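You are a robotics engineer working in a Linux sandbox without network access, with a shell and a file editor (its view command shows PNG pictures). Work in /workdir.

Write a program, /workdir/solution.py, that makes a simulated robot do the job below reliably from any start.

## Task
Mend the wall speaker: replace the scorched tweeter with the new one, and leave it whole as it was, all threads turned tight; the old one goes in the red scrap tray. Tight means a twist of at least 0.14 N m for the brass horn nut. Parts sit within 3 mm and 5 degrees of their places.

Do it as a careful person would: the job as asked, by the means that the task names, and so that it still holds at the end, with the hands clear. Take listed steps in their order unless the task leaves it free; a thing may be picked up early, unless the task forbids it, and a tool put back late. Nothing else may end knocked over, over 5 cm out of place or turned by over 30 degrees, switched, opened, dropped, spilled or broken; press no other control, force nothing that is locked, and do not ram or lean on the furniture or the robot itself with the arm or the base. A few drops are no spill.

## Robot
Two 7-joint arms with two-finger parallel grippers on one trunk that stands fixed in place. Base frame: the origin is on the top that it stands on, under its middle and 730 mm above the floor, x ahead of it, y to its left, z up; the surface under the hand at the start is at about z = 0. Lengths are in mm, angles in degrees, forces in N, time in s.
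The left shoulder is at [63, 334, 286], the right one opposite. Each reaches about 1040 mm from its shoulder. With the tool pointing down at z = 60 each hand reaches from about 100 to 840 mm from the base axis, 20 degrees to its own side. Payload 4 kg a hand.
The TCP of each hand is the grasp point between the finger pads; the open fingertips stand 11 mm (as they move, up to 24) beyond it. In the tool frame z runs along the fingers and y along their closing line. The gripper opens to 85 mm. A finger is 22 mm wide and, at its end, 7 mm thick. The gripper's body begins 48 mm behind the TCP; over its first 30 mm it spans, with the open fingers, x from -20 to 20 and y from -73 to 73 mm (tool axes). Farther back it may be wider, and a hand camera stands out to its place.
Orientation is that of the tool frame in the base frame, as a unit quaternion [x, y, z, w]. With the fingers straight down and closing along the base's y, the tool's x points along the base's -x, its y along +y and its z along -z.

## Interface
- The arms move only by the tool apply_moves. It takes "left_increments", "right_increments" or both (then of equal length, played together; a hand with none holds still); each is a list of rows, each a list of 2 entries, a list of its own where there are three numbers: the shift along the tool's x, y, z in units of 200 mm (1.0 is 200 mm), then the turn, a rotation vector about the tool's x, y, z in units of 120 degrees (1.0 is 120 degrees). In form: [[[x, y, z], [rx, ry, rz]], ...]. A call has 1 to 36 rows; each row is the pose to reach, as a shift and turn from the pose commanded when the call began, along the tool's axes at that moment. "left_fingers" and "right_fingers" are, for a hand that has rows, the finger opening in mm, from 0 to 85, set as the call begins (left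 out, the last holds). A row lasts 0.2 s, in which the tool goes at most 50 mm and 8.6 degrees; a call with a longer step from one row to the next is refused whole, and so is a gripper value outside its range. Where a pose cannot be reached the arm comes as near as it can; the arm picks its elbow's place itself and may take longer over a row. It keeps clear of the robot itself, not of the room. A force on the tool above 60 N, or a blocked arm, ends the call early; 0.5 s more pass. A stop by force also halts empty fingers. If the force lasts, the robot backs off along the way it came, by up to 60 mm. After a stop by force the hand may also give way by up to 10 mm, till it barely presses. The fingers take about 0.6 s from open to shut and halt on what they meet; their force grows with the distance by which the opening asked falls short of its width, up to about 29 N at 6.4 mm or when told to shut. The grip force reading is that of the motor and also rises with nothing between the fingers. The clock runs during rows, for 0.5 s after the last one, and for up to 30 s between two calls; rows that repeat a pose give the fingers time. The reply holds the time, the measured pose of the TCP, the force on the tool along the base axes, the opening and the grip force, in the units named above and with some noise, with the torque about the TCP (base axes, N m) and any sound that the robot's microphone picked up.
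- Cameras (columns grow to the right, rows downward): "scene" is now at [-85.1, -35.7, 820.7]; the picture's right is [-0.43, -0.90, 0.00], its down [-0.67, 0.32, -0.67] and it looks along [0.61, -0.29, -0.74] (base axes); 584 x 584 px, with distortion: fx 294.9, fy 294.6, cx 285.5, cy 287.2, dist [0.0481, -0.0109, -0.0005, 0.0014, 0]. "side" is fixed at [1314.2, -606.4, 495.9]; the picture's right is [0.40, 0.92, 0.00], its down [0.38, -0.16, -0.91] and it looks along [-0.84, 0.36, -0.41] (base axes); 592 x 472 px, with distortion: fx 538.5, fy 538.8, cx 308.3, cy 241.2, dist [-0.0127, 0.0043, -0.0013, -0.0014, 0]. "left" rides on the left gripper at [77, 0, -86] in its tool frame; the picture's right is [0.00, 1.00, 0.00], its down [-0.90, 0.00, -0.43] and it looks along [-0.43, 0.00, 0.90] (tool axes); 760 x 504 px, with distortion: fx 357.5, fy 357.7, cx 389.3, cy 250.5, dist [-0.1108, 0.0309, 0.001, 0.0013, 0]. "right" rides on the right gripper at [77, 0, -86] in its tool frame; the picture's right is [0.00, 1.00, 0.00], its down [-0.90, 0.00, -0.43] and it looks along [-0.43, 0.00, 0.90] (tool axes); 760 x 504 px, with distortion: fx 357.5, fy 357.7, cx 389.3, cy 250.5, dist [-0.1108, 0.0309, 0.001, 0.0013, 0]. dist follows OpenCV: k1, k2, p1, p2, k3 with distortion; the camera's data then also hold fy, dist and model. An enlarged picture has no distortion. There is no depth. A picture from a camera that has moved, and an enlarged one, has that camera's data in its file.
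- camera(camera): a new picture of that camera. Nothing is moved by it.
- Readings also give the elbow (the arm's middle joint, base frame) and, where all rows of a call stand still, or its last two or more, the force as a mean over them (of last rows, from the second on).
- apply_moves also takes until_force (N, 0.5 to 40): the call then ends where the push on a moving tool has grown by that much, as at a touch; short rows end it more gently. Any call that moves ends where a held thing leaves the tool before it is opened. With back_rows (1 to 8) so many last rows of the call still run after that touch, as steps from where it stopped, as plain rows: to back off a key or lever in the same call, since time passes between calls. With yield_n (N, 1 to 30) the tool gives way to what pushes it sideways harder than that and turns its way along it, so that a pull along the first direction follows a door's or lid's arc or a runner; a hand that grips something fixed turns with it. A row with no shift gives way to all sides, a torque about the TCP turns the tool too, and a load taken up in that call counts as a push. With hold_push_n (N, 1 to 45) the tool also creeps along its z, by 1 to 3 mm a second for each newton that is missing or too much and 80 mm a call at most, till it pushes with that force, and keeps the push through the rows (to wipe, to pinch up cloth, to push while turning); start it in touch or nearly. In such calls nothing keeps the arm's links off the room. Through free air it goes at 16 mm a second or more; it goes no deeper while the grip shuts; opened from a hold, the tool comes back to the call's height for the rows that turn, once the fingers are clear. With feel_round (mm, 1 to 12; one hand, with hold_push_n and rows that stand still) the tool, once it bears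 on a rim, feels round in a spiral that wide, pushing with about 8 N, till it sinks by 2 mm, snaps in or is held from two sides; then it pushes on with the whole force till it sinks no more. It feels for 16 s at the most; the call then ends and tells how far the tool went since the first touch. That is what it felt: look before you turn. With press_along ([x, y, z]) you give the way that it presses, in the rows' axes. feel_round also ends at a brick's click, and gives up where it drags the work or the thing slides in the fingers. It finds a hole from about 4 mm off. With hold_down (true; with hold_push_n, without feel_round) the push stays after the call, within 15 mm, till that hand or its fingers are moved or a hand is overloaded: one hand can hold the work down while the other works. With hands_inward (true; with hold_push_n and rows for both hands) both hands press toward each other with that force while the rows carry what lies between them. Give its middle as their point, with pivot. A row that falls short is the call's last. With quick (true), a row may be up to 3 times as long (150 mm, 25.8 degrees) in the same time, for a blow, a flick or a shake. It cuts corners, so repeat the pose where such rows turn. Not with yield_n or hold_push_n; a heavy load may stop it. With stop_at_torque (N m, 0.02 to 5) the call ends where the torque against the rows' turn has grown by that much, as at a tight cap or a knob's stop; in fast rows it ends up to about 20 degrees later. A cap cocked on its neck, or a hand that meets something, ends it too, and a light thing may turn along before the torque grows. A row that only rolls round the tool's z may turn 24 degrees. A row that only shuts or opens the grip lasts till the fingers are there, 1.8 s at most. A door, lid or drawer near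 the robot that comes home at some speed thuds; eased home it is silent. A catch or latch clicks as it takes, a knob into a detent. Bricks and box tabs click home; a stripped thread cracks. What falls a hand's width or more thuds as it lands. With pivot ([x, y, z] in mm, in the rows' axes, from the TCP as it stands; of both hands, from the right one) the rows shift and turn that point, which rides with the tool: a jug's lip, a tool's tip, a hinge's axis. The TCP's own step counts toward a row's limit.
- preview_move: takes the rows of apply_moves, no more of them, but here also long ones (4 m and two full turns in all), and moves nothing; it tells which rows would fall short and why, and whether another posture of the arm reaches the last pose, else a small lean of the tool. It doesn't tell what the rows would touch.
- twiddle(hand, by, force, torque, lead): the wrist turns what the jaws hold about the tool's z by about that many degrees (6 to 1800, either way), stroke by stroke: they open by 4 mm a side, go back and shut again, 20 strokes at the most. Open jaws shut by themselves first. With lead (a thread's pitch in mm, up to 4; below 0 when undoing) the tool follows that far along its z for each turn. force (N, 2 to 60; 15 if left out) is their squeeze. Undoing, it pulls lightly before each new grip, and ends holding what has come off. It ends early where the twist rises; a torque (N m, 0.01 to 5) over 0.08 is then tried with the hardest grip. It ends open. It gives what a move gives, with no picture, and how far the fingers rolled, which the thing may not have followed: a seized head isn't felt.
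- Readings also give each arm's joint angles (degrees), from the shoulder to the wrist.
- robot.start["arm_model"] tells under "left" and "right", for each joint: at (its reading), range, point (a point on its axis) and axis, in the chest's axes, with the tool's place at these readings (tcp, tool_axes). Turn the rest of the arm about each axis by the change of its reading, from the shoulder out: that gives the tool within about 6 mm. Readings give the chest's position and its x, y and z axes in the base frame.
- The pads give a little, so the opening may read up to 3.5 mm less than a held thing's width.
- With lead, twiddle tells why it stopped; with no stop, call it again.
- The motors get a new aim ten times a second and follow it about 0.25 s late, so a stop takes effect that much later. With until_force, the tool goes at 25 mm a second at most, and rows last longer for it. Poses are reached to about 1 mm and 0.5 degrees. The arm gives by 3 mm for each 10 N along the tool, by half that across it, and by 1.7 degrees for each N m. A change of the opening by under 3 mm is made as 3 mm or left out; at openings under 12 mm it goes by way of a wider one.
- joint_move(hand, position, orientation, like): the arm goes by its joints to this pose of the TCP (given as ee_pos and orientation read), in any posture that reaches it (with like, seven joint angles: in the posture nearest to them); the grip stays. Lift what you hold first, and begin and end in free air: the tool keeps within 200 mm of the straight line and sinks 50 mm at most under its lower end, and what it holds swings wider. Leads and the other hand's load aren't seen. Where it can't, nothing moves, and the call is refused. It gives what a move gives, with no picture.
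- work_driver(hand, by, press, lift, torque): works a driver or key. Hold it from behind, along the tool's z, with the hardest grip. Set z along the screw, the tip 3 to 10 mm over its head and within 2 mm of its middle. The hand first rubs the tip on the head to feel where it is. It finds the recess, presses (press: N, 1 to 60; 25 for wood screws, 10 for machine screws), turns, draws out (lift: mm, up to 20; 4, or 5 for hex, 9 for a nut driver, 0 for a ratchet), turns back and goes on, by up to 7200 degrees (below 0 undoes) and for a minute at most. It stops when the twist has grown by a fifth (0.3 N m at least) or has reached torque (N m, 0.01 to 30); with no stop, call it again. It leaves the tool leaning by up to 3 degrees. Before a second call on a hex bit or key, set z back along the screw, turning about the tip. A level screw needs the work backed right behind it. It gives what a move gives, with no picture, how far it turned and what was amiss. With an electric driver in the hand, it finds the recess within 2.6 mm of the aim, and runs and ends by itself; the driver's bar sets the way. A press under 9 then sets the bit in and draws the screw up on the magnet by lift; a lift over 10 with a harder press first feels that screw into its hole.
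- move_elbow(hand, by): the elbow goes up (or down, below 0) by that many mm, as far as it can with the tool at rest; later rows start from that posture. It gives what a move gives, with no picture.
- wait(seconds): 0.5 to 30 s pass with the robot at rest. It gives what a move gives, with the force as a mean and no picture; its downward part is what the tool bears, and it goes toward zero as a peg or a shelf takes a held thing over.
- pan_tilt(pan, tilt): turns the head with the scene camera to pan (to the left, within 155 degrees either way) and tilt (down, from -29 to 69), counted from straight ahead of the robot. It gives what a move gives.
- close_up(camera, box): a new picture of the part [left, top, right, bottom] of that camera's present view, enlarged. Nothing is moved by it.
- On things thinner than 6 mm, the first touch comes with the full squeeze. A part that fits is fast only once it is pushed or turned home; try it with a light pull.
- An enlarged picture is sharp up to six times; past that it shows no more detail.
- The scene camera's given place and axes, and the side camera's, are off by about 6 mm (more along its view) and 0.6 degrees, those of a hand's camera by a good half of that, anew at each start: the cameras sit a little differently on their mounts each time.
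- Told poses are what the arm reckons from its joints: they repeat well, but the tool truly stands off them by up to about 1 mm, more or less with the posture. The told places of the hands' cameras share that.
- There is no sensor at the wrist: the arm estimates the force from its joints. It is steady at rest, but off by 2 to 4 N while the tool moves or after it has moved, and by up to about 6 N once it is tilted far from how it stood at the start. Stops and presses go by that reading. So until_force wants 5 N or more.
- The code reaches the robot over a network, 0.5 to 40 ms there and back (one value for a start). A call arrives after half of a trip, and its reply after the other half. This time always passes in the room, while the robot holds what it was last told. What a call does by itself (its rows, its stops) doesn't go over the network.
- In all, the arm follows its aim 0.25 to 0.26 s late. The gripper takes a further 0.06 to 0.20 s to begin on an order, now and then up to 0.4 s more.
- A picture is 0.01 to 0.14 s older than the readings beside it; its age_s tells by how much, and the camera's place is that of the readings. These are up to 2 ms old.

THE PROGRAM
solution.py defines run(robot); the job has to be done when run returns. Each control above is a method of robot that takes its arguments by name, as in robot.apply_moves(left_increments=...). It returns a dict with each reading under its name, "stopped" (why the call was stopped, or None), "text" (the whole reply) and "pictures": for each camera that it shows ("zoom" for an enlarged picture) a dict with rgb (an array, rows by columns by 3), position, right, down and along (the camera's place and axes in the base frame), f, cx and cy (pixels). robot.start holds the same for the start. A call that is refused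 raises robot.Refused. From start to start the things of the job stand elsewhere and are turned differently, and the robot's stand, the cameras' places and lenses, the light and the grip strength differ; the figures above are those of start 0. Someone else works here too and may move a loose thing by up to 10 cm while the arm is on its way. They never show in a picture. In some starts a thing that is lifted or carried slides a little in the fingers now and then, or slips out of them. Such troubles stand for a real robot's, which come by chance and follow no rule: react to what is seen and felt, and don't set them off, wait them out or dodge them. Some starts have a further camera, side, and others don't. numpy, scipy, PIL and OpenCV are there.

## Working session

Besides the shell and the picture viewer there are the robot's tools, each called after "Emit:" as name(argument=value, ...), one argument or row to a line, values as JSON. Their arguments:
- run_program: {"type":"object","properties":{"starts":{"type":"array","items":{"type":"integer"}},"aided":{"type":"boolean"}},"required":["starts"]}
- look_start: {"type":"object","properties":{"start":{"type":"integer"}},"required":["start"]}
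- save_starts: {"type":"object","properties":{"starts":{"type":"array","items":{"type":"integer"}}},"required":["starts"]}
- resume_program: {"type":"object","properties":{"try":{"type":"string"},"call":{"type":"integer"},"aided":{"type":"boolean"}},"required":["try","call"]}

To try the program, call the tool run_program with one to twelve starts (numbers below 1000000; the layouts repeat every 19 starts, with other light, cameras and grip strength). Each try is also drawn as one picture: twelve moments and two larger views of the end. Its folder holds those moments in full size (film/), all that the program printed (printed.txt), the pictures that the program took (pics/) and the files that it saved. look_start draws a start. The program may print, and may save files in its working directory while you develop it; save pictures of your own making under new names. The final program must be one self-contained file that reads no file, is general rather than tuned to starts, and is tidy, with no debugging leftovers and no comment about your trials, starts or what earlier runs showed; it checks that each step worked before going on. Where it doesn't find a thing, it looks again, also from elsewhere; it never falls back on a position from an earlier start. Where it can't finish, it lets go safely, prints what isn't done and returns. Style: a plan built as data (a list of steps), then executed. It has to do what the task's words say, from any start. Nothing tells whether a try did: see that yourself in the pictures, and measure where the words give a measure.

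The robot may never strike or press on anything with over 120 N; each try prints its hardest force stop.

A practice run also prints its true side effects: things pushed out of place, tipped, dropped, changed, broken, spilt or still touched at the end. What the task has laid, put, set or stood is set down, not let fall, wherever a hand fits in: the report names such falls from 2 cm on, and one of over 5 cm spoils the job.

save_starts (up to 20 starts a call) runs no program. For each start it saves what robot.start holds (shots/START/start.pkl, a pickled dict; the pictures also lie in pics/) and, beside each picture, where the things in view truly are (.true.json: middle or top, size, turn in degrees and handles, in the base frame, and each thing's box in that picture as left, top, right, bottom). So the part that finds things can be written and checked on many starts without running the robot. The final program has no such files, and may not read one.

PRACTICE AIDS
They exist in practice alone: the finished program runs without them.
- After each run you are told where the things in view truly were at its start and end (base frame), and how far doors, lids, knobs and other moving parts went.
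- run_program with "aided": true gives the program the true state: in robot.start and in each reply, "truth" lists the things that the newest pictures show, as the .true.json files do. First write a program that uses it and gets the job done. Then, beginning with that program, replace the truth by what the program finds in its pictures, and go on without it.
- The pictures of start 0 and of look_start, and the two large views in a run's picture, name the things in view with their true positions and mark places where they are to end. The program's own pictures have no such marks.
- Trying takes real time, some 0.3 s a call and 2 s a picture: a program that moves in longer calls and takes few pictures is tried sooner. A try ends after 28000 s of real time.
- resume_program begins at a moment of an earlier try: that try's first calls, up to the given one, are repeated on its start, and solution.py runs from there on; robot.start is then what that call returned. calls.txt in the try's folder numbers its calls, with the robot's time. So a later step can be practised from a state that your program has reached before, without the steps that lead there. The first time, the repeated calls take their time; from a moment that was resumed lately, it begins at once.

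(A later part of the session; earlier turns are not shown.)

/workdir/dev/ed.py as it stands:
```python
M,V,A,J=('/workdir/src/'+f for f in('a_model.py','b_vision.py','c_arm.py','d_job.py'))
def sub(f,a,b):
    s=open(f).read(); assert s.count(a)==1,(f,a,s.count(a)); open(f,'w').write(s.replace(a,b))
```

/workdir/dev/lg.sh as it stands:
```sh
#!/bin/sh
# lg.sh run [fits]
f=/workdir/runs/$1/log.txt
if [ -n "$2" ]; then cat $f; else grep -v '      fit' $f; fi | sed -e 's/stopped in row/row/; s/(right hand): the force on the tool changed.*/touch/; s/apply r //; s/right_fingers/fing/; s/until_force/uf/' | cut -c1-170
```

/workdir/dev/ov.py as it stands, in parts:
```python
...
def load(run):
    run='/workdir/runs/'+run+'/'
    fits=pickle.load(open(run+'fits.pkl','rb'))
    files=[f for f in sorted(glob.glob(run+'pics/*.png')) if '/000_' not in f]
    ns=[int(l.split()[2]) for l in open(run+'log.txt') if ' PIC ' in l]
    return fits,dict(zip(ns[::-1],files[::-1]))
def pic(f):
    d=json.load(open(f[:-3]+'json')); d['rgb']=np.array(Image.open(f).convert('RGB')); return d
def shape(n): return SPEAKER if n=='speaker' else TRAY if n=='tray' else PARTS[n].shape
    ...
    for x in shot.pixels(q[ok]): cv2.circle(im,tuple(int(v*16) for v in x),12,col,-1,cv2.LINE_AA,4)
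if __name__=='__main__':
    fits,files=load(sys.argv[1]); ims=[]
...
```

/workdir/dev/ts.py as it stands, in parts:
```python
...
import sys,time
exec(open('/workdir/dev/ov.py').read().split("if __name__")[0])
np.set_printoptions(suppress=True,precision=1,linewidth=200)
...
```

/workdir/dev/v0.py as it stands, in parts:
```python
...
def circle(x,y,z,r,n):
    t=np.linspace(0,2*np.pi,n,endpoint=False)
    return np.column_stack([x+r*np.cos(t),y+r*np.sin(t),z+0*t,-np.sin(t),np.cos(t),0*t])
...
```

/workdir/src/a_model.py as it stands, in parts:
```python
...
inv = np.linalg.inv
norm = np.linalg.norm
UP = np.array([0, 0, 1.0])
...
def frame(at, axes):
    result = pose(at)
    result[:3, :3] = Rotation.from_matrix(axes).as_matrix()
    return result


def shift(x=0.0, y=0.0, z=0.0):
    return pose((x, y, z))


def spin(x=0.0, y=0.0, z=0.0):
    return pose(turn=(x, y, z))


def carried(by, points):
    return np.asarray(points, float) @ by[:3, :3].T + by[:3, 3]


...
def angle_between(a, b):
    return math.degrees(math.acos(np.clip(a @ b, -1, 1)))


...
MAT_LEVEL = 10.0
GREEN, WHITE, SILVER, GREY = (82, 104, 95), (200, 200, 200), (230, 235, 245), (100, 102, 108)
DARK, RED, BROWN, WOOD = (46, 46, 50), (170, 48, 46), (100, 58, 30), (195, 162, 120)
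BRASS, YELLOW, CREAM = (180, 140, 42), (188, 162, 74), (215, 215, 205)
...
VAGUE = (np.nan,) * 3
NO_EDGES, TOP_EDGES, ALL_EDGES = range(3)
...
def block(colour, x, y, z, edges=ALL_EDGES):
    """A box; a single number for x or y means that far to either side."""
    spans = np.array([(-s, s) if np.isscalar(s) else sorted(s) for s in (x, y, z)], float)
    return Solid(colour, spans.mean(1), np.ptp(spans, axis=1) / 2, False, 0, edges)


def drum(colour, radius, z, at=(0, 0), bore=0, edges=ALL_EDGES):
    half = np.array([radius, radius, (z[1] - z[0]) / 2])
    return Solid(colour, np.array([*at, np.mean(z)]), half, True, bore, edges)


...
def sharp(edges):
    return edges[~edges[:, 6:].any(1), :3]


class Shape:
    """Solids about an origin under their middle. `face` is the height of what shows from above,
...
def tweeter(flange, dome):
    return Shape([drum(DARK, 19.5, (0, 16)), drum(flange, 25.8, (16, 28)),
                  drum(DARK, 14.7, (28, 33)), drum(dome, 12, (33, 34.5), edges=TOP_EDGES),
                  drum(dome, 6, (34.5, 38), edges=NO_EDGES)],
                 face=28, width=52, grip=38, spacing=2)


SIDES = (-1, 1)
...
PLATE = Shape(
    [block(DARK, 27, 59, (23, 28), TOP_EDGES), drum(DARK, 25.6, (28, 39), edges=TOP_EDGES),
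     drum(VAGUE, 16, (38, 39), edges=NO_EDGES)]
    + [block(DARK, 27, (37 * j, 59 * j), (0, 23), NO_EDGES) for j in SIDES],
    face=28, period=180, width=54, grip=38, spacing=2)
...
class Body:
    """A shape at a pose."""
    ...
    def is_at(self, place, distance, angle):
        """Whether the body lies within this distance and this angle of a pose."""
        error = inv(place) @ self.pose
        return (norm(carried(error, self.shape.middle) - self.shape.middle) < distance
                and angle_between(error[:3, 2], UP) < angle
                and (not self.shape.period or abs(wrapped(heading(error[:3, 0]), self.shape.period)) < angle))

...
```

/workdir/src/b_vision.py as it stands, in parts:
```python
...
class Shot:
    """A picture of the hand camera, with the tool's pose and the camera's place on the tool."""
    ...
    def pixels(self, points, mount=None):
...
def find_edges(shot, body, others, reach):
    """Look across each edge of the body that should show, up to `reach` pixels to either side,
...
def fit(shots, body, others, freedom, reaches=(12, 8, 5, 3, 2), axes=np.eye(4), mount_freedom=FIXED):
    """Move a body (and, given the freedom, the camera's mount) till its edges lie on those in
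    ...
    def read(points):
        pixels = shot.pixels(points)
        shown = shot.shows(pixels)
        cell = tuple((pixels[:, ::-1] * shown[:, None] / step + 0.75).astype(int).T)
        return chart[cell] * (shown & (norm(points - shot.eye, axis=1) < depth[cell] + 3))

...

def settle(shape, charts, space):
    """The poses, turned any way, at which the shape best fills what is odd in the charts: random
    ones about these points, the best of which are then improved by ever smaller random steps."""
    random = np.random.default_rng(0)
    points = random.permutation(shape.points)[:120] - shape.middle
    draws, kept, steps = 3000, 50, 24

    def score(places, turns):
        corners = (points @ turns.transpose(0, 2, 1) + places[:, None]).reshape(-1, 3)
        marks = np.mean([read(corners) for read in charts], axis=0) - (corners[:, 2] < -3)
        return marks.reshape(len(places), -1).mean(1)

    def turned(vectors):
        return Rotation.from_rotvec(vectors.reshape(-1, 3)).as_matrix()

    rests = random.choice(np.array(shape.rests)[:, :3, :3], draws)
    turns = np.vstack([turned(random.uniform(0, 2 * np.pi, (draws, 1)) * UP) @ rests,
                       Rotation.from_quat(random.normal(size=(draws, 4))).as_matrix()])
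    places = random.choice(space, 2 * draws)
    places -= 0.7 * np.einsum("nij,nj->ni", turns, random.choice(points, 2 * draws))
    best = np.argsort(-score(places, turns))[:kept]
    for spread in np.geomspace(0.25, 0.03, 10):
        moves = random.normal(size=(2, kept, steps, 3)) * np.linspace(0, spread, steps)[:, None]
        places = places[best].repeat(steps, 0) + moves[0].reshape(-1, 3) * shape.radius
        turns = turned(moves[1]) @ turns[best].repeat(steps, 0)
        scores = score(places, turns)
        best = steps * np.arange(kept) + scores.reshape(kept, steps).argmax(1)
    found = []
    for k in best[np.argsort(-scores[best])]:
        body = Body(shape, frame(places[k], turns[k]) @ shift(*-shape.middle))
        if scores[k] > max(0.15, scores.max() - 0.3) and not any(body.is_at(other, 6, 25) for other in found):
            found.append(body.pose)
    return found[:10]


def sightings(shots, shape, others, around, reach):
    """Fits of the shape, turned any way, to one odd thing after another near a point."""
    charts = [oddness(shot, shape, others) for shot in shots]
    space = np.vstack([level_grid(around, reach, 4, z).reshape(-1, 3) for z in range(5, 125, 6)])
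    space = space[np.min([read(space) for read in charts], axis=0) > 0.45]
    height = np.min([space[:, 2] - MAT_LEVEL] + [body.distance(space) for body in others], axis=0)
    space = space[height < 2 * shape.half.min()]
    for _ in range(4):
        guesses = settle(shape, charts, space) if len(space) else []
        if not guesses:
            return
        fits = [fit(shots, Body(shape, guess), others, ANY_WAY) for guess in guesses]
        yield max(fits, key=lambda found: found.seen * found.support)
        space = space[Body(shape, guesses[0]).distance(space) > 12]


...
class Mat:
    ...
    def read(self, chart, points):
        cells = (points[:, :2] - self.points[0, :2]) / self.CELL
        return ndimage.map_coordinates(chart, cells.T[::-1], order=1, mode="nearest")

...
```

View /workdir/pics/ov.png

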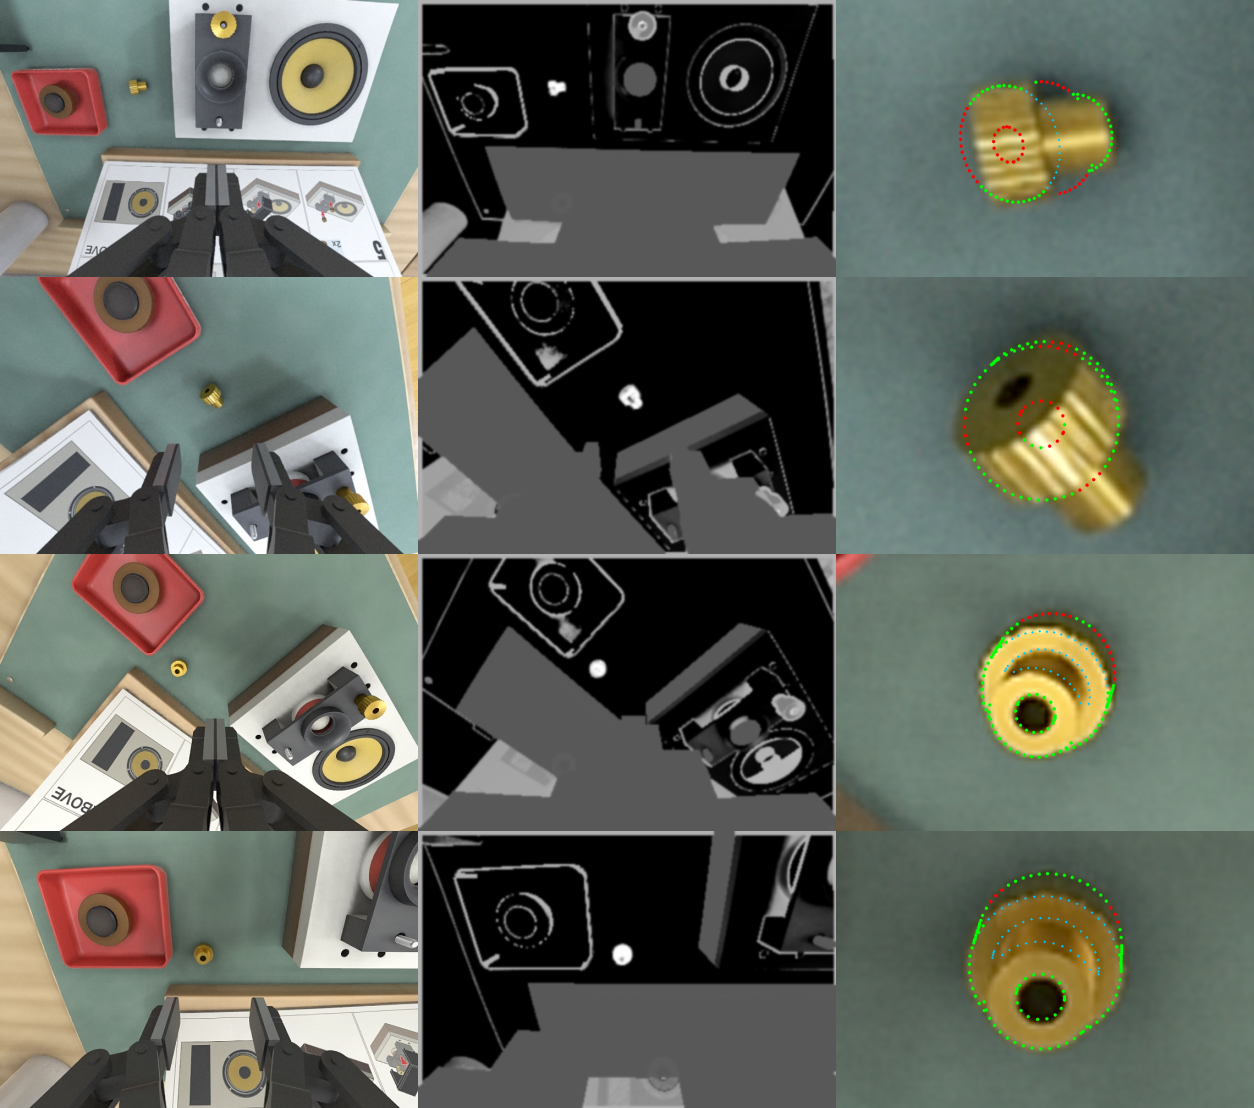

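```bash
cd /workdir && python - <<'X'
exec(open('dev/ed.py').read())
s=open(V).read()
a=s.index('def settle'); b=s.index('def sightings')
s=s[:a]+'''def settle(shape, charts, space):
    """The poses at which the shape best fills what is odd in the charts. Each begins at one of
    these points, in one of the shape's rests or turned any way, and takes ever smaller steps."""
    random = np.random.default_rng(0)
    points = random.permutation(shape.points)[:100] - shape.middle

    def score(places, turns):
        corners = (points @ turns.transpose(0, 2, 1) + places[:, None]).reshape(-1, 3)
        marks = np.mean([read(corners) for read in charts], axis=0) - (corners[:, 2] < MAT_LEVEL - 2)
        return marks.reshape(len(places), -1).mean(1)

    resting = [(spin(z=yaw) @ rest)[:3, :3] for rest in shape.rests for yaw in range(0, 360, 30)]
    count, tries = len(resting) + 32, 120
    turns = Rotation.from_quat(random.normal(size=(count * tries, 4))).as_matrix()
    turns[:len(resting) * tries] = np.repeat(resting, tries, 0)
    places = random.choice(space, len(turns))
    places -= 0.7 * np.einsum("nij,nj->ni", turns, random.choice(points, len(turns)))
    freedom = np.where(np.arange(count)[:, None, None] < len(resting), UP / 2, 1)
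    for spread in np.geomspace(0.25, 0.025, 11):
        scores = score(places, turns).reshape(count, -1)
        best = scores.shape[1] * np.arange(count) + scores.argmax(1)
        poses = [frame(places[k], turns[k]) @ shift(*-shape.middle) for k in best]
        moves = random.normal(size=(2, count, 20, 3)) * np.linspace(0, spread, 20)[:, None]
        places = places[best].repeat(20, 0) + moves[0].reshape(-1, 3) * shape.radius
        turns = Rotation.from_rotvec((moves[1] * freedom).reshape(-1, 3)).as_matrix() @ turns[best].repeat(20, 0)
    scores, found = scores.max(1), []
    for k in np.argsort(-scores):
        known = any(Body(shape, poses[k]).is_at(other, 6, 18) for other in found)
        if scores[k] > max(0.15, scores.max() - 0.35) and not known:
            found.append(poses[k])
    return found[:30]


'''+s[b:]
open(V,'w').write(s)
X
python dev/ts.py 027_start9 rec_13_c326 second_nut 82,86 027_start9 rec_13_c326 second_nut 82,83 027_start14 rec_13_c359 second_nut 94,97 027_start14 rec_13_c359 second_nut 94,95; sh dev/lg.sh 027_start4 | grep -A40 "  c154 " | grep PIC | tr '\n' ' '; sh dev/lg.sh 027_start18 | grep -A22 "  c274 " | grep -v "^>" | cut -c1-70;  sh dev/lg.sh 027_start14 | grep -A28 "  c252 " | grep PIC | tr '\n' ' '; ls runs/019_start4;  sh dev/lg.sh 019_start4 | tail -30 | cut -c1-80
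```

```text
['027_start9', 'rec_13_c326', 'second_nut', '82,86']
  guess [119.1  27.5   8.7] tilt  90 ->  [119.2  26.6   9.3] tilt  71 low 8.5 sup 0.86 213
  guess [119.5  27.1   8.6] tilt  90 ->  [119.2  26.9   9.4] tilt  71 low 8.7 sup 0.84 214
  guess [120.7  26.   11.7] tilt  27 ->  [121.8  27.9   2.7] tilt  14 low -0.3 sup 0.56 119
  guess [120.5  26.8  11. ] tilt   6 ->  [121.5  28.6   1.4] tilt  12 low -1.3 sup 0.53 108
  guess [118.1  26.8   8.8] tilt  90 ->  [121.1  26.9  10.3] tilt 125 low 5.1 sup 0.46 111
time 0.0 3.4
['027_start9', 'rec_13_c326', 'second_nut', '82,83']
  guess [119.8  25.4   8.7] tilt  90 ->  [120.5  27.5   6.6] tilt  69 low 5.7 sup 0.85 222
  guess [120.5  27.4   9.3] tilt  90 ->  [120.9  27.7   6. ] tilt  69 low 4.9 sup 0.88 212
  guess [118.3  26.6  13. ] tilt  29 ->  [125.7  29.2   1. ] tilt  25 low -2.5 sup 0.62 138
  guess [116.9  25.7  17. ] tilt   0 ->  [123.1  28.5  -0.3] tilt  15 low -3.4 sup 0.61 136
  guess [118.5  25.5  11.9] tilt 148 ->  [122.   26.8  10.2] tilt 154 low 5.2 sup 0.62 132
time 0.0 4.3
['027_start14', 'rec_13_c359', 'second_nut', '94,97']
  guess [146.1  87.5  18.1] tilt 180 ->  [146.   91.   11.6] tilt 179 low 9.7 sup 0.89 184
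  guess [145.7  94.9   0.8] tilt 162 ->  [146.1  91.5  12.2] tilt 173 low 9.4 sup 0.90 182
  guess [146.   87.8  18.7] tilt 162 ->  [146.1  90.6  13.2] tilt 161 low 8.9 sup 0.85 186
  guess [146.   90.1  12.4] tilt 159 ->  [146.1  91.1  11.4] tilt 179 low 9.4 sup 0.87 176
  guess [145.3  89.   16.4] tilt   0 ->  [145.8  94.4   2.6] tilt  20 low -0.7 sup 0.85 180
time 0.0 3.6
['027_start14', 'rec_13_c359', 'second_nut', '94,95']
  guess [145.2  90.5  10.2] tilt 180 ->  [146.1  90.8  11.9] tilt 179 low 10.0 sup 0.91 202
  guess [145.5  90.   12.8] tilt 157 ->  [146.2  90.9  12. ] tilt 179 low 10.0 sup 0.89 178
  guess [143.9  87.7  18.6] tilt 156 ->  [146.1  90.8  12.1] tilt 178 low 10.1 sup 0.88 178
  guess [145.4  91.1   8.9] tilt 137 ->  [145.8  90.6  12.5] tilt 161 low 8.2 sup 0.77 173
  guess [143.4  86.3  19.8] tilt  28 ->  [145.8  94.1   3.1] tilt  21 low -0.2 sup 0.74 169
time 0.0 3.3
  c156 PIC 35 zoom 1.0   c158 PIC 36 zoom 1.0   c160 PIC 37 zoom 1.0   c162 PIC 38 zoom 1.0   c164 PIC 39 zoom 1.0   c166 PIC 40 zoom 1.0   c168 PIC 41 zoom 1.0   c170 PIC 42 zoom 1.0   c274 t844 [198.3 -120.4 160.4 y-89.7 t0.2 -0.1] o33.6 F [-0.2, 0.3, 
!  insert Trouble('the part has slipped from the fingers')
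!  fit_part Trouble('the part has slipped from the fingers')
  c275 t846 [198.6 -120.3 220.6 y-89.7 t0.2 -0.1] o0.0 F [-0.5, 0.6, -
  c276 PIC 70 zoom 1.0
=== step 11 call 276
  c277 t850 [0.2 0.2 171.9 y-89.7 t0.2 -0.2] o0.0 F [-0.3, 0.2, -3.4] 
  c278 PIC 71 zoom 1.0
  c279 PIC 72 zoom 1.0
!  check_grip Trouble('the horn plate is not seen clearly in the finge
!  insert Trouble('the horn plate is not seen clearly in the fingers')
!  fit_part Trouble('the horn plate is not seen clearly in the fingers
  c280 t853 [0.5 1.1 232.6 y-89.7 t0.2 -0.1] o0.0 F [0.9, 1.0, -0.6] q
  c281 PIC 73 zoom 1.0
=== step 11 call 281
  c254 PIC 61 zoom 1.0   c257 PIC 62 zoom 1.0   c258 PIC 63 zoom 1.6   c260 PIC 64 zoom 1.0   c262 PIC 65 zoom 1.0 calls.txt
film
film.png
fits.pkl
log.txt
pics
printed.txt
solution.py
state_02_c20.pkl
state_02_c33.pkl
> put
  c31 t89 [-279.0 -85.3 138.1 y-150.2 t25.0 -0.0] o0.0 F [0.8, -1.9, 1.5] q3 11 
!  put Trouble('the part has slipped from the fingers')
!  lay_aside Trouble('the part has slipped from the fingers')
!  bring_near Trouble('the part has slipped from the fingers')
> recover
  c32 t91 [-278.9 -84.8 197.7 y-150.2 t25.0 -0.0] o0.0 F [2.1, -1.4, 0.8] q3 12 
  c33 PIC 11 zoom 1.0
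=== step 2 call 33
> bring_near new tweeter
> lay_aside new tweeter
> approach new tweeter
> search new tweeter
  c34 t94 [-40.9 0.7 340.7 y-90.0 t-0.1 -0.1] o85.3 F [-0.4, -1.6, 0.4] q3 3 q7 
  c35 PIC 12 zoom 1.0
  c36 t99 [-200.0 32.9 299.5 y-154.9 t15.0 -0.3] o85.3 F [1.0, -0.5, 0.2] q3 13 
  c37 PIC 13 zoom 1.0
  c38 t104 [199.6 0.3 341.5 y-90.0 t-0.1 0.1] o85.3 F [1.7, -2.1, 0.6] q3 -4 q7 
  c39 PIC 14 zoom 1.0
  c40 t109 [-111.4 11.0 259.2 y-149.9 t5.1 -0.1] o85.3 F [0.4, -1.1, 0.1] q3 13 
  c41 PIC 15 zoom 1.0
  c42 t113 [99.5 0.7 261.0 y-89.8 t0.2 -0.2] o85.3 F [0.9, -1.3, 1.3] q3 -1 q7 4
  c43 PIC 16 zoom 1.0
!  search Trouble('the new tweeter is not to be seen')
!  approach Trouble('the new tweeter is not to be seen')
!  lay_aside Trouble('the new tweeter is not to be seen')
!  bring_near Trouble('the new tweeter is not to be seen')
> recover
  c44 t116 [99.9 0.3 321.3 y-90.0 t0.2 -0.2] o85.3 F [0.6, -1.7, 1.4] q3 -1 q7 4
  c45 PIC 17 zoom 1.0
```

```bash
cd /workdir && python dev/ts.py 027_start4 rec_06_c154 horn_plate 35,38 019_start4 state_02_c33 new_tweeter 11,13 027_start14 rec_10_c252 spacer_ring 61,64
```

```text
['027_start4', 'rec_06_c154', 'horn_plate', '35,38']
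  guess [ 222.3 -118.2   17.9] tilt   0 ->  [ 222.2 -116.6   20.3] tilt   0 low 10.6 sup 0.86 208
  guess [ 220.2 -116.1   26.5] tilt  18 ->  [ 222.2 -116.6   20.3] tilt   0 low 10.6 sup 0.86 208
  guess [ 226.  -117.2   25.9] tilt 160 ->  [ 223.2 -116.5   33.5] tilt 170 low 19.8 sup 0.96 148
  guess [ 222.6 -114.5   25. ] tilt 180 ->  [ 222.6 -117.    42.2] tilt 178 low 31.7 sup 0.98 116
  guess [ 225.4 -119.    39.5] tilt  63 ->  [ 222.8 -120.4   23. ] tilt   8 low 6.0 sup 0.65 162
time 0.0 6.6
['019_start4', 'state_02_c33', 'new_tweeter', '11,13']
  guess [-266.6  -66.2   40.6] tilt  90 ->  [-265.6  -60.1   26.6] tilt  66 low 11.1 sup 0.61 163
  guess [-264.   -62.    25.2] tilt  90 ->  [-265.6  -60.1   26.6] tilt  66 low 11.4 sup 0.61 157
  guess [-264.5  -64.8   32.1] tilt 105 ->  [-265.6  -60.2   26.6] tilt  66 low 11.5 sup 0.61 153
  guess [-266.9  -62.7   18.3] tilt 151 ->  [-265.8  -60.4   25.2] tilt 124 low 9.0 sup 0.42 90
  guess [-264.1  -64.8   27.1] tilt   0 ->  [-263.6  -57.2   24.1] tilt  41 low 7.1 sup 0.37 100
time 0.0 8.6
['027_start14', 'rec_10_c252', 'spacer_ring', '61,64']
  guess [ -74.5 -123.5   11.9] tilt  18 ->  [ -74.9 -123.5    5.9] tilt   2 low 9.7 sup 0.96 281
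  guess [ -74.7 -124.1   18.3] tilt  36 ->  [ -74.9 -123.5    5.9] tilt   2 low 9.7 sup 0.96 278
  guess [ -73.4 -124.    16.9] tilt  33 ->  [ -74.9 -123.5    5.9] tilt   2 low 9.6 sup 0.96 277
  guess [ -71.8 -123.8   20.6] tilt  47 ->  [ -74.9 -123.5    5.9] tilt   1 low 9.7 sup 0.96 277
  guess [ -75.1 -123.3    4.3] tilt 180 ->  [ -74.9 -123.5    5.9] tilt 178 low 9.7 sup 0.96 276
time 0.0 4.6
```

View /workdir/pics/ov.png

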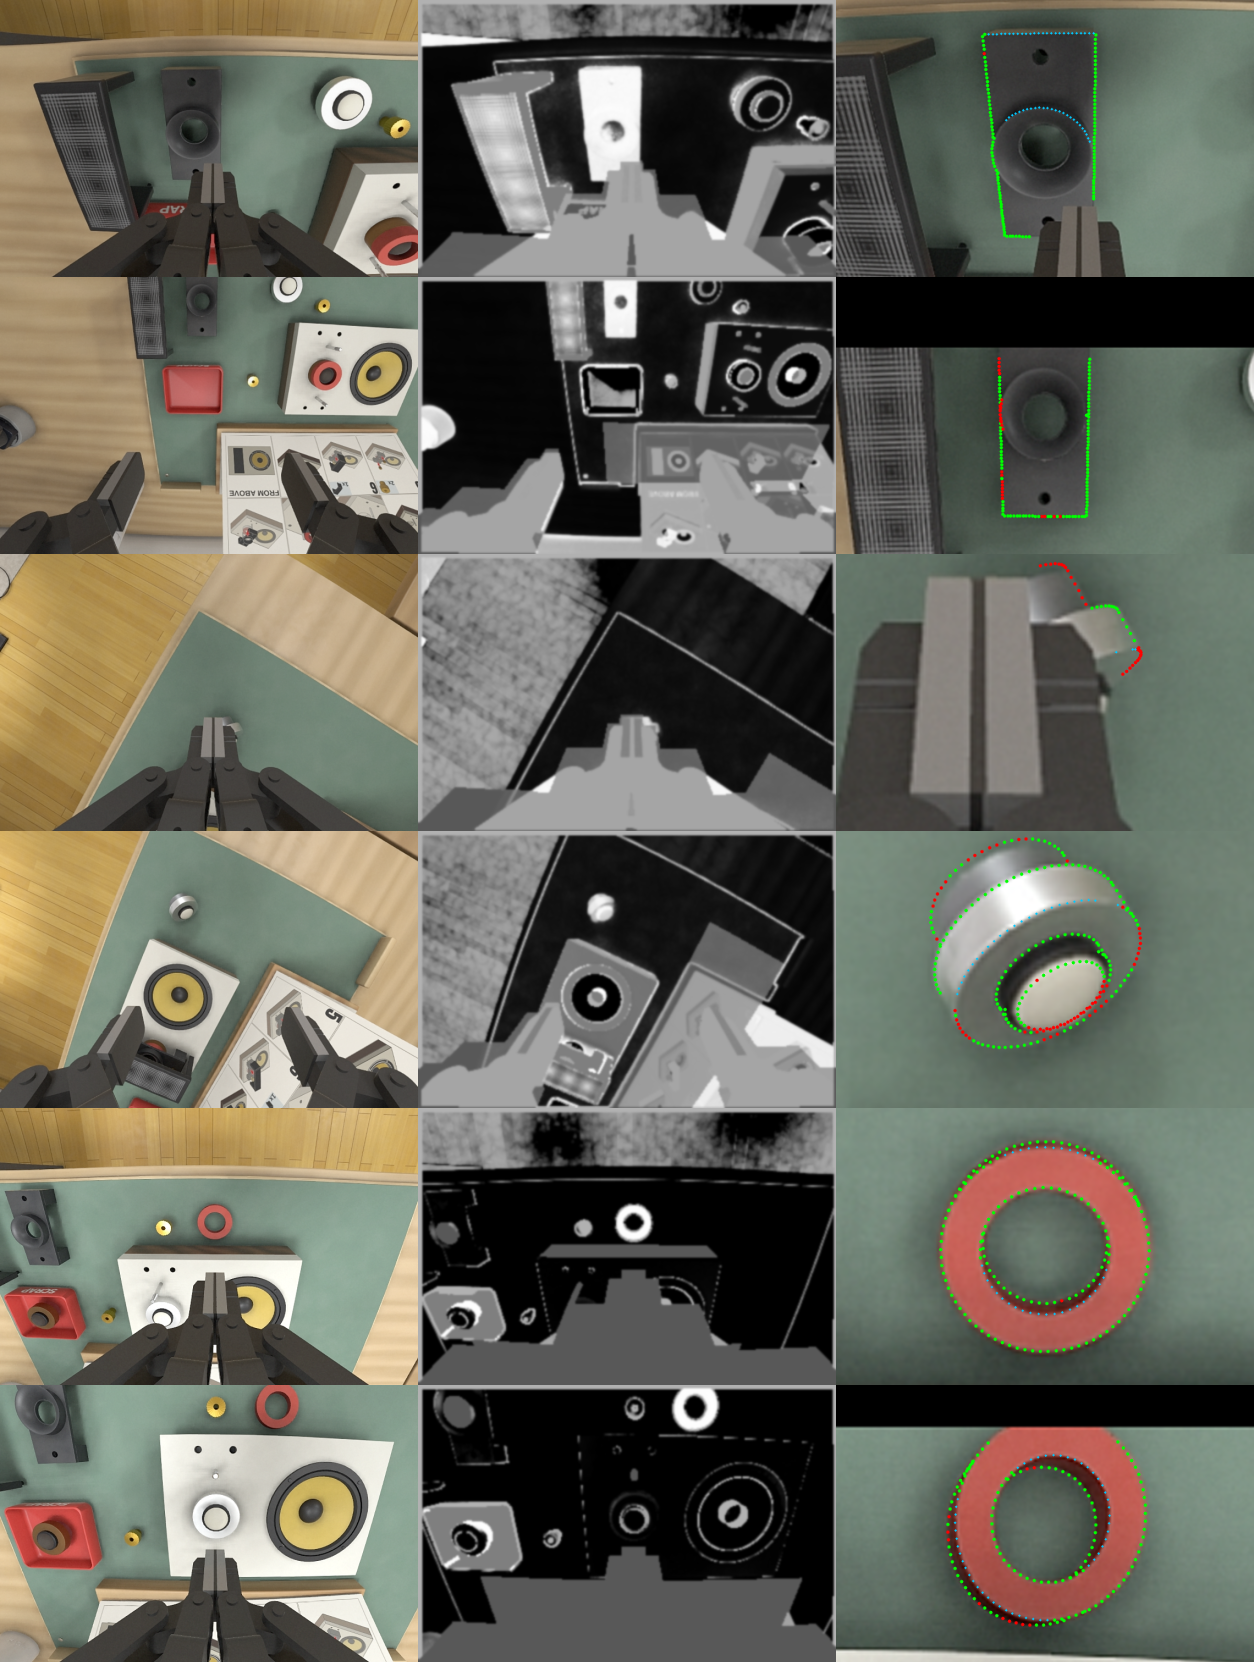

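```bash
cd /workdir && cat > dev/replay.py <<'X'
# replay.py runs... : rerun logged fits with the present models
import sys,collections
exec(open('/workdir/dev/ov.py').read().split("if __name__")[0])
np.set_printoptions(suppress=True,precision=2,linewidth=200)
names=sys.argv[1].replace('_',' ').split(',')
R=collections.defaultdict(list)
for run in sys.argv[2:]:
    fits,files=load(run)
    for f in fits:
        if f['name'] not in names or f['support']<0.4 or not f['pic']: continue
        if norm((f['pose']-f['guess'])[:3,3])>8: continue
        shot=Shot(pic(files[f['pic']]),f['mount'],f['balance'],f['opening']); sh=shape(f['name'])
        g=fit([shot],Body(sh,f['guess']),[Body(shape(n),p) for n,p in f['others']],f['freedom'],axes=f.get('axes',f['guess']))
        d=inv(f['pose'])@g.pose; dist=norm(shot.eye-carried(g.pose,(0,0,sh.face)))
        R[f['name'],f['freedom'],'near' if dist<150 else 'far'].append((f['support'],g.support,*(carried(d,(0,0,sh.face))-(0,0,sh.face)),angle_between(d[:3,2],UP),g.seen/len(sharp(sh.edges))))
for k in sorted(R):
    a=np.array(R[k]); print(k,len(a),'old %.2f/%.2f new %.2f/%.2f'%(a[:,0].min(),np.median(a[:,0]),a[:,1].min(),np.median(a[:,1])),'d',a[:,2:5].mean(0),abs(a[:,2:6]).max(0),'seen %.2f'%a[:,6].min())
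X
python - <<'X'
exec(open('dev/ed.py').read())
sub(M,"drum(DARK, 19.5, (0, 16))","drum(GREY, 19.5, (0, 16))")
sub(M,'''    [block(DARK, 27, 59, (23, 28), TOP_EDGES), drum(DARK, 25.6, (28, 39), edges=TOP_EDGES),
     drum(VAGUE, 16, (38, 39), edges=NO_EDGES)]
    + [block(DARK, 27, (37 * j, 59 * j), (0, 23), NO_EDGES) for j in SIDES],''','''    [block(DARK, 27, 59, (23, 28)), drum(DARK, 25.6, (28, 39)), drum(VAGUE, 14, (22.9, 39), edges=NO_EDGES)]
    + [block(DARK, 27, (37 * j, 59 * j), (0, 23)) for j in SIDES],''')
X
time python dev/replay.py guard,horn_plate,first_nut,second_nut,spacer_ring,new_tweeter,old_tweeter 027_start1 027_start7 027_start11 027_start16
```

```text
('first nut', (1, 10, 10, 12, 0, 1.5), 'near') 22 old 0.44/0.89 new 0.29/0.85 d [-0.02  0.34  0.01] [ 0.39  6.02  5.26 30.09] seen 0.11
('first nut', (3, 0.3, 10, 10, 10, 5), 'far') 10 old 0.92/0.93 new 0.85/0.93 d [-0.01  0.47 -1.06] [ 0.05  3.15  7.05 25.32] seen 0.40
('first nut', (3, 3, 0, 0, 0, 1), 'near') 18 old 0.64/0.91 new 0.48/0.76 d [0.   0.05 0.  ] [0.06 0.18 0.   0.  ] seen 0.14
('first nut', (30, 30, 0, 0, 0, 15), 'far') 20 old 0.75/0.89 new 0.76/0.92 d [0.02 0.07 0.  ] [0.26 0.33 0.   0.  ] seen 0.36
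('first nut', (30, 30, 0, 0, 0, 15), 'near') 12 old 0.81/1.00 new 0.78/0.93 d [-0.04  0.04  0.  ] [0.16 0.09 0.   0.  ] seen 0.36
('guard', (1, 10, 10, 12, 0, 1.5), 'near') 7 old 0.81/0.89 new 0.81/0.85 d [-0.02  0.02 -0.38] [0.09 0.12 1.98 1.64] seen 0.15
('guard', (3, 0.3, 10, 10, 10, 5), 'far') 3 old 0.98/0.98 new 0.98/0.98 d [-0.  0. -0.] [0. 0. 0. 0.] seen 0.22
('guard', (3, 3, 0, 0, 0, 1), 'near') 7 old 0.56/0.79 new 0.48/0.81 d [ 0.01 -0.01  0.  ] [0.06 0.03 0.   0.  ] seen 0.12
('guard', (30, 30, 0, 0, 0, 15), 'far') 10 old 0.50/0.97 new 0.50/0.97 d [ 0. -0.  0.] [0. 0. 0. 0.] seen 0.14
('guard', (30, 30, 0, 0, 0, 15), 'near') 9 old 0.43/0.85 new 0.43/0.85 d [-0.  0.  0.] [0.01 0.   0.   0.  ] seen 0.12
('horn plate', (1, 10, 10, 12, 0, 1.5), 'near') 8 old 0.82/0.97 new 0.49/0.75 d [-0.02  0.02  0.57] [0.13 0.29 2.14 2.53] seen 0.09
('horn plate', (3, 0.3, 10, 10, 10, 5), 'far') 4 old 1.00/1.00 new 0.89/0.90 d [-0.01  0.34 -0.47] [0.02 0.37 0.54 0.26] seen 0.20
('horn plate', (3, 3, 0, 0, 0, 1), 'near') 8 old 0.81/0.97 new 0.66/0.75 d [-0.02  0.04  0.  ] [0.08 0.22 0.   0.  ] seen 0.12
('horn plate', (30, 30, 0, 0, 0, 15), 'far') 10 old 0.88/0.93 new 0.74/0.78 d [-0.    0.13 -0.  ] [0.01 0.19 0.   0.  ] seen 0.17
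('horn plate', (30, 30, 0, 0, 0, 15), 'near') 6 old 0.90/0.91 new 0.74/0.83 d [ 0.01  0.03 -0.  ] [0.04 0.09 0.   0.  ] seen 0.17
('new tweeter', (1, 10, 10, 12, 0, 1.5), 'near') 12 old 0.67/0.75 new 0.67/0.71 d [ 0.01 -0.    0.13] [0.11 0.11 1.   4.  ] seen 0.24
('new tweeter', (3, 0.3, 10, 10, 10, 5), 'far') 4 old 0.74/0.76 new 0.75/0.81 d [ 0.    0.03 -0.09] [0.02 0.1  0.25 0.36] seen 0.33
('new tweeter', (3, 3, 0, 0, 0, 1), 'near') 8 old 0.71/0.78 new 0.71/0.79 d [ 0. -0. -0.] [0.01 0.01 0.   0.  ] seen 0.24
('new tweeter', (30, 30, 0, 0, 0, 15), 'far') 18 old 0.73/0.90 new 0.74/0.90 d [-0. -0.  0.] [0.02 0.03 0.   0.  ] seen 0.36
('new tweeter', (30, 30, 0, 0, 0, 15), 'near') 14 old 0.69/0.86 new 0.69/0.83 d [-0.01  0.    0.  ] [0.03 0.02 0.   0.  ] seen 0.30
('old tweeter', (1, 10, 10, 12, 0, 1.5), 'near') 4 old 0.93/0.93 new 0.88/0.91 d [-0.    0.01 -0.02] [0.   0.02 0.03 0.04] seen 0.26
('old tweeter', (3, 3, 0, 0, 0, 1), 'near') 4 old 0.93/0.94 new 0.89/0.91 d [-0.  0.  0.] [0.01 0.01 0.   0.  ] seen 0.26
('old tweeter', (30, 30, 0, 0, 0, 15), 'far') 4 old 0.97/0.97 new 0.97/0.98 d [ 0. -0.  0.] [0.01 0.02 0.   0.  ] seen 0.35
('spacer ring', (1, 10, 10, 12, 0, 1.5), 'near') 9 old 0.80/0.87 new 0.78/0.86 d [ 0.    0.01 -0.02] [0.01 0.04 0.06 0.11] seen 0.27
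('spacer ring', (3, 0.3, 10, 10, 10, 5), 'far') 4 old 0.92/0.96 new 0.96/0.97 d [-0.01  0.01  0.02] [0.03 0.02 0.09 0.33] seen 0.44
('spacer ring', (3, 3, 0, 0, 0, 1), 'near') 9 old 0.71/0.86 new 0.70/0.86 d [0. 0. 0.] [0.03 0.01 0.   0.  ] seen 0.29
('spacer ring', (30, 30, 0, 0, 0, 15), 'far') 14 old 0.84/0.96 new 0.85/0.96 d [-0.   -0.01 -0.  ] [0.04 0.04 0.   0.  ] seen 0.47
('spacer ring', (30, 30, 0, 0, 0, 15), 'near') 8 old 0.93/0.98 new 0.94/0.97 d [-0.01 -0.    0.  ] [0.01 0.02 0.   0.  ] seen 0.50
real	0m33.344s
user	0m33.184s
sys	0m0.200s
```

```bash
cd /workdir && cat > dev/ovm.py <<'X'
# ovm.py name freedomkind runs... : crops with matched edges
import sys
exec(open('/workdir/dev/ov.py').read().split("if __name__")[0])
def crop(shot,file,b,others,W=420,H=340):
    im=np.ascontiguousarray((255*(pic(file)['rgb'][:,:,::-1]/255.)**.6).astype(np.uint8))
    m=find_edges(shot,b,others,2); q=shot.pixels(carried(b.pose,b.shape.edges[m.keep,:3]))
    c=(q.min(0)+q.max(0))/2; k=min(8,(np.array([W,H])*.85/np.ptp(q,axis=0)).min())
    out=cv2.warpAffine(im,np.array([[k,0,W/2-k*c[0]],[0,k,H/2-k*c[1]]]),(W,H),flags=cv2.INTER_CUBIC)
    ok=m.found&(norm(q-m.target,axis=1)<1.5*shot.zoom)
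    for x,o,te in zip((q-c)*k+(W/2,H/2),ok,m.telling): cv2.circle(out,tuple(int(v) for v in x),2 if te else 1,((0,255,0) if o else (0,0,255)) if te else (255,200,0),-1)
    return out
def grid(ims,cols=4):
    ims=ims+[ims[0]*0]*(-len(ims)%cols); cv2.imwrite('/workdir/pics/ov.png',np.vstack([np.hstack(ims[i:i+cols]) for i in range(0,len(ims),cols)]))
if __name__=='__main__':
    ims=[]
    for spec in sys.argv[1:]:
        run,name,ns=spec.split(':'); name=name.replace('_',' '); fits,files=load(run)
        if ns=='?': print(spec,sorted({(f['pic'],f['freedom'][:2]) for f in fits if f['name']==name and f['support']>.4})); continue
        for n in map(int,ns.split(',')):
            f=[f for f in fits if f['pic']==n and f['name']==name]; f=f[0] if f[0]['support']>.4 else max(f,key=lambda f:f['support'])
            shot=Shot(pic(files[n]),f['mount'],f['balance'],f['opening'])
            ims.append(crop(shot,files[n],Body(shape(name),f['pose']),[Body(shape(n),p) for n,p in f['others']])); cv2.putText(ims[-1],str(n),(5,20),0,.7,(0,255,255),2)
    if ims: grid(ims)
X
python dev/ovm.py 027_start7:first_nut:? 027_start7:horn_plate:? 027_start1:guard:?
```

```text
027_start7:first_nut:? [(22, (1, 10)), (22, (3, 3)), (24, (30, 30)), (28, (1, 10)), (28, (3, 3)), (30, (30, 30)), (71, (30, 30)), (72, (30, 30)), (73, (30, 30)), (74, (1, 10)), (74, (3, 3)), (77, (3, 0.3)), (78, (30, 30)), (79, (30, 30)), (80, (30, 30)), (81, (1, 10)), (81, (3, 3)), (84, (3, 0.3))]
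027_start7:horn_plate:? [(34, (1, 10)), (34, (3, 3)), (36, (30, 30)), (64, (30, 30)), (65, (30, 30)), (66, (30, 30)), (67, (1, 10)), (67, (3, 3)), (70, (3, 0.3))]
027_start1:guard:? [(16, (1, 10)), (16, (3, 3)), (18, (30, 30)), (93, (30, 30)), (94, (30, 30)), (95, (30, 30)), (104, (30, 30)), (108, (30, 30))]
```

```bash
cd /workdir && python dev/ovm.py 027_start7:first_nut:22,28,73,74,77 027_start7:horn_plate:34,36,66,70 027_start1:guard:16,18,95
```

```text
(no output)
```

View /workdir/pics/ov.png

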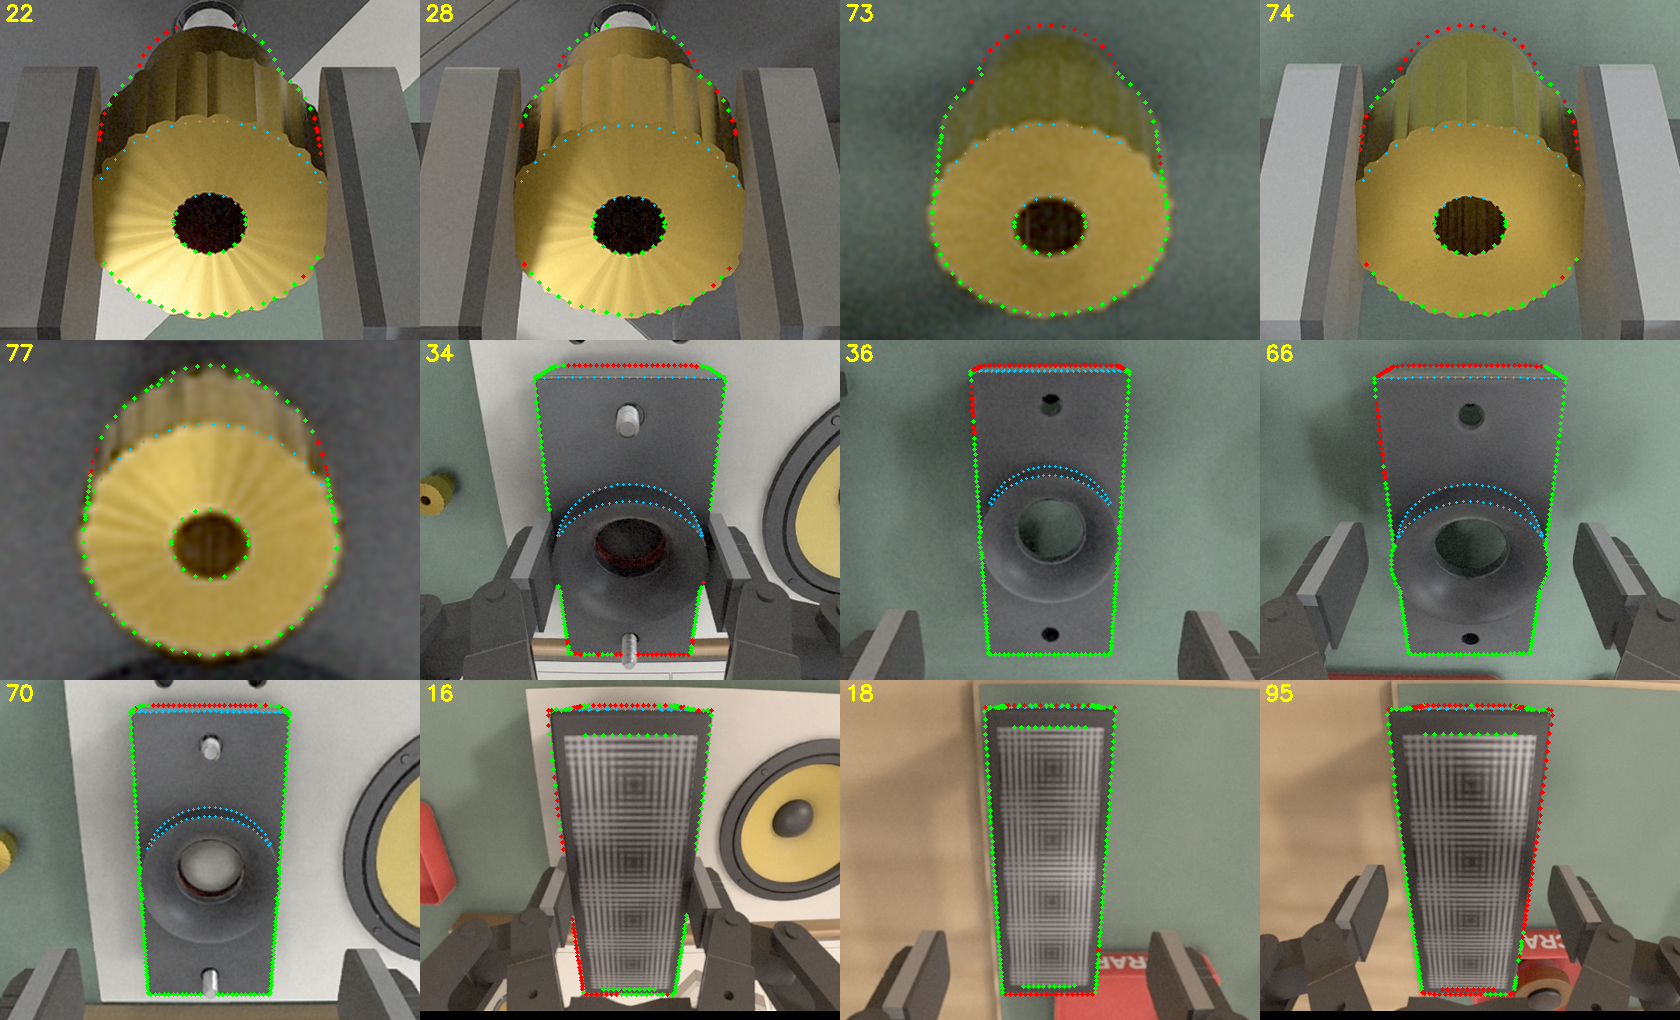

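```bash
cd /workdir && cat > dev/tune.py <<'X'
import sys
exec(open('/workdir/dev/ov.py').read().split("if __name__")[0])
def data(names,runs):
    D=[]
    for run in runs:
        fits,files=load(run)
        for f in fits:
            if f['name'] in names and f['support']>0.4 and f['pic'] and f['freedom'][2]==0 and norm((f['pose']-f['guess'])[:3,3])<8:
                D.append((Shot(pic(files[f['pic']]),f['mount'],f['balance'],f['opening']),f['pose'],[Body(shape(n),p) for n,p in f['others']],f['freedom']))
    return D
def tune(make,p,steps,D):
    def sc(p):
        sh=make(**p); r=[]
        for s,P,o,fr in D:
            f=fit([s],Body(sh,P),o,fr,(3,2)); b=Body(sh,f.pose); m=find_edges(s,b,o,3)
            e=((s.pixels(carried(f.pose,sh.edges[m.keep,:3]))-m.target)*m.normal).sum(1)/s.zoom
            r.append((np.exp(-e**2/1.0)*m.found)[m.telling].mean())
        return np.mean(r)
    best=sc(p); print(len(D),p,best)
    for k in steps:
        row=[]
        for d in (-2,-1,1,2):
            row.append((sc({**p,k:p[k]+d*steps[k]}),p[k]+d*steps[k]))
        print(k,p[k],'%.3f'%best,[(round(v,2),round(s,3)) for s,v in row],flush=True)
        if max(row)[0]>best: best,p[k]=max(row)
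    print(p)
runs=['027_start1','027_start11','027_start16']
def nut(neck,z0,r,bore): return Shape([drum(BRASS,neck,(0,z0)),drum(BRASS,r,(z0,23)),drum(DARK,bore,(-.4,23.4))],face=23,spacing=1.2)
tune(nut,dict(neck=7.0,z0=11,r=10.55,bore=3.2),dict(neck=.25,z0=.5,r=.15,bore=.1),data(['first nut'],runs)[::2])
def plate(w,l,fy,fx,hr): return Shape([block(DARK,w,l,(23,28)),drum(DARK,hr,(28,39)),drum(VAGUE,14,(22.9,39),edges=NO_EDGES)]+[block(DARK,fx,(37*j,fy*j),(0,23)) for j in SIDES],face=28,period=180,spacing=2)
tune(plate,dict(w=27,l=59,fy=57.5,fx=26,hr=25.6),dict(fy=.7,fx=.7,w=.2,l=.3,hr=.3),data(['horn plate'],runs))
def guard(w,l,lx,ly,z0,g,zt): return Shape([block(DARK,w,l,(z0,zt)),block(GREY,21.4,g,(zt,74.3),NO_EDGES),block(GREY,16,g,(zt,74.3),TOP_EDGES)]+[block(DARK,lx,(65.5*j,ly*j),(9,z0)) for j in SIDES]+[drum(DARK,3,(0,9),(18*i,70.3*j),0,NO_EDGES) for i in SIDES for j in SIDES],face=73,period=180)
tune(guard,dict(w=26.7,l=75.8,lx=24,ly=75.5,z0=66.8,g=68,zt=72.7),dict(w=.25,l=.4,g=.3,ly=.6,lx=.7,z0=.7,zt=.4),data(['guard'],runs))
X
time python dev/tune.py
```

```text
19 {'neck': 7.0, 'z0': 11, 'r': 10.55, 'bore': 3.2} 0.6132800636436554
neck 7.0 0.613 [(6.5, np.float64(0.583)), (6.75, np.float64(0.614)), (7.25, np.float64(0.576)), (7.5, np.float64(0.536))]
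z0 11 0.614 [(10.0, np.float64(0.559)), (10.5, np.float64(0.585)), (11.5, np.float64(0.623)), (12.0, np.float64(0.621))]
r 10.55 0.623 [(10.25, np.float64(0.467)), (10.4, np.float64(0.55)), (10.7, np.float64(0.67)), (10.85, np.float64(0.655))]
bore 3.2 0.670 [(3.0, np.float64(0.652)), (3.1, np.float64(0.665)), (3.3, np.float64(0.651)), (3.4, np.float64(0.618))]
{'neck': 6.75, 'z0': 11.5, 'r': 10.700000000000001, 'bore': 3.2}
18 {'w': 27, 'l': 59, 'fy': 57.5, 'fx': 26, 'hr': 25.6} 0.6536690293645615
fy 57.5 0.654 [(56.1, np.float64(0.684)), (56.8, np.float64(0.679)), (58.2, np.float64(0.635)), (58.9, np.float64(0.662))]
fx 26 0.684 [(24.6, np.float64(0.685)), (25.3, np.float64(0.682)), (26.7, np.float64(0.683)), (27.4, np.float64(0.682))]
w 27 0.685 [(26.6, np.float64(0.517)), (26.8, np.float64(0.622)), (27.2, np.float64(0.612)), (27.4, np.float64(0.507))]
l 59 0.685 [(58.4, np.float64(0.661)), (58.7, np.float64(0.705)), (59.3, np.float64(0.634)), (59.6, np.float64(0.592))]
hr 25.6 0.705 [(25.0, np.float64(0.615)), (25.3, np.float64(0.664)), (25.9, np.float64(0.675)), (26.2, np.float64(0.655))]
{'w': 27, 'l': 58.7, 'fy': 56.1, 'fx': 24.6, 'hr': 25.6}
20 {'w': 26.7, 'l': 75.8, 'lx': 24, 'ly': 75.5, 'z0': 66.8, 'g': 68, 'zt': 72.7} 0.6538244754982689
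w 26.7 0.654 [(26.2, np.float64(0.549)), (26.45, np.float64(0.676)), (26.95, np.float64(0.545)), (27.2, np.float64(0.511))]
l 75.8 0.676 [(75.0, np.float64(0.655)), (75.4, np.float64(0.668)), (76.2, np.float64(0.635)), (76.6, np.float64(0.611))]
g 68 0.676 [(67.4, np.float64(0.641)), (67.7, np.float64(0.66)), (68.3, np.float64(0.643)), (68.6, np.float64(0.612))]
ly 75.5 0.676 [(74.3, np.float64(0.73)), (74.9, np.float64(0.717)), (76.1, np.float64(0.613)), (76.7, np.float64(0.561))]
lx 24 0.730 [(22.6, np.float64(0.73)), (23.3, np.float64(0.73)), (24.7, np.float64(0.728)), (25.4, np.float64(0.729))]
z0 66.8 0.730 [(65.4, np.float64(0.724)), (66.1, np.float64(0.726)), (67.5, np.float64(0.729)), (68.2, np.float64(0.729))]
zt 72.7 0.730 [(71.9, np.float64(0.66)), (72.3, np.float64(0.7)), (73.1, np.float64(0.73)), (73.5, np.float64(0.696))]
{'w': 26.45, 'l': 75.8, 'lx': 23.3, 'ly': 74.3, 'z0': 66.8, 'g': 68, 'zt': 72.7}
real	1m37.281s
user	1m37.038s
sys	0m0.284s
```

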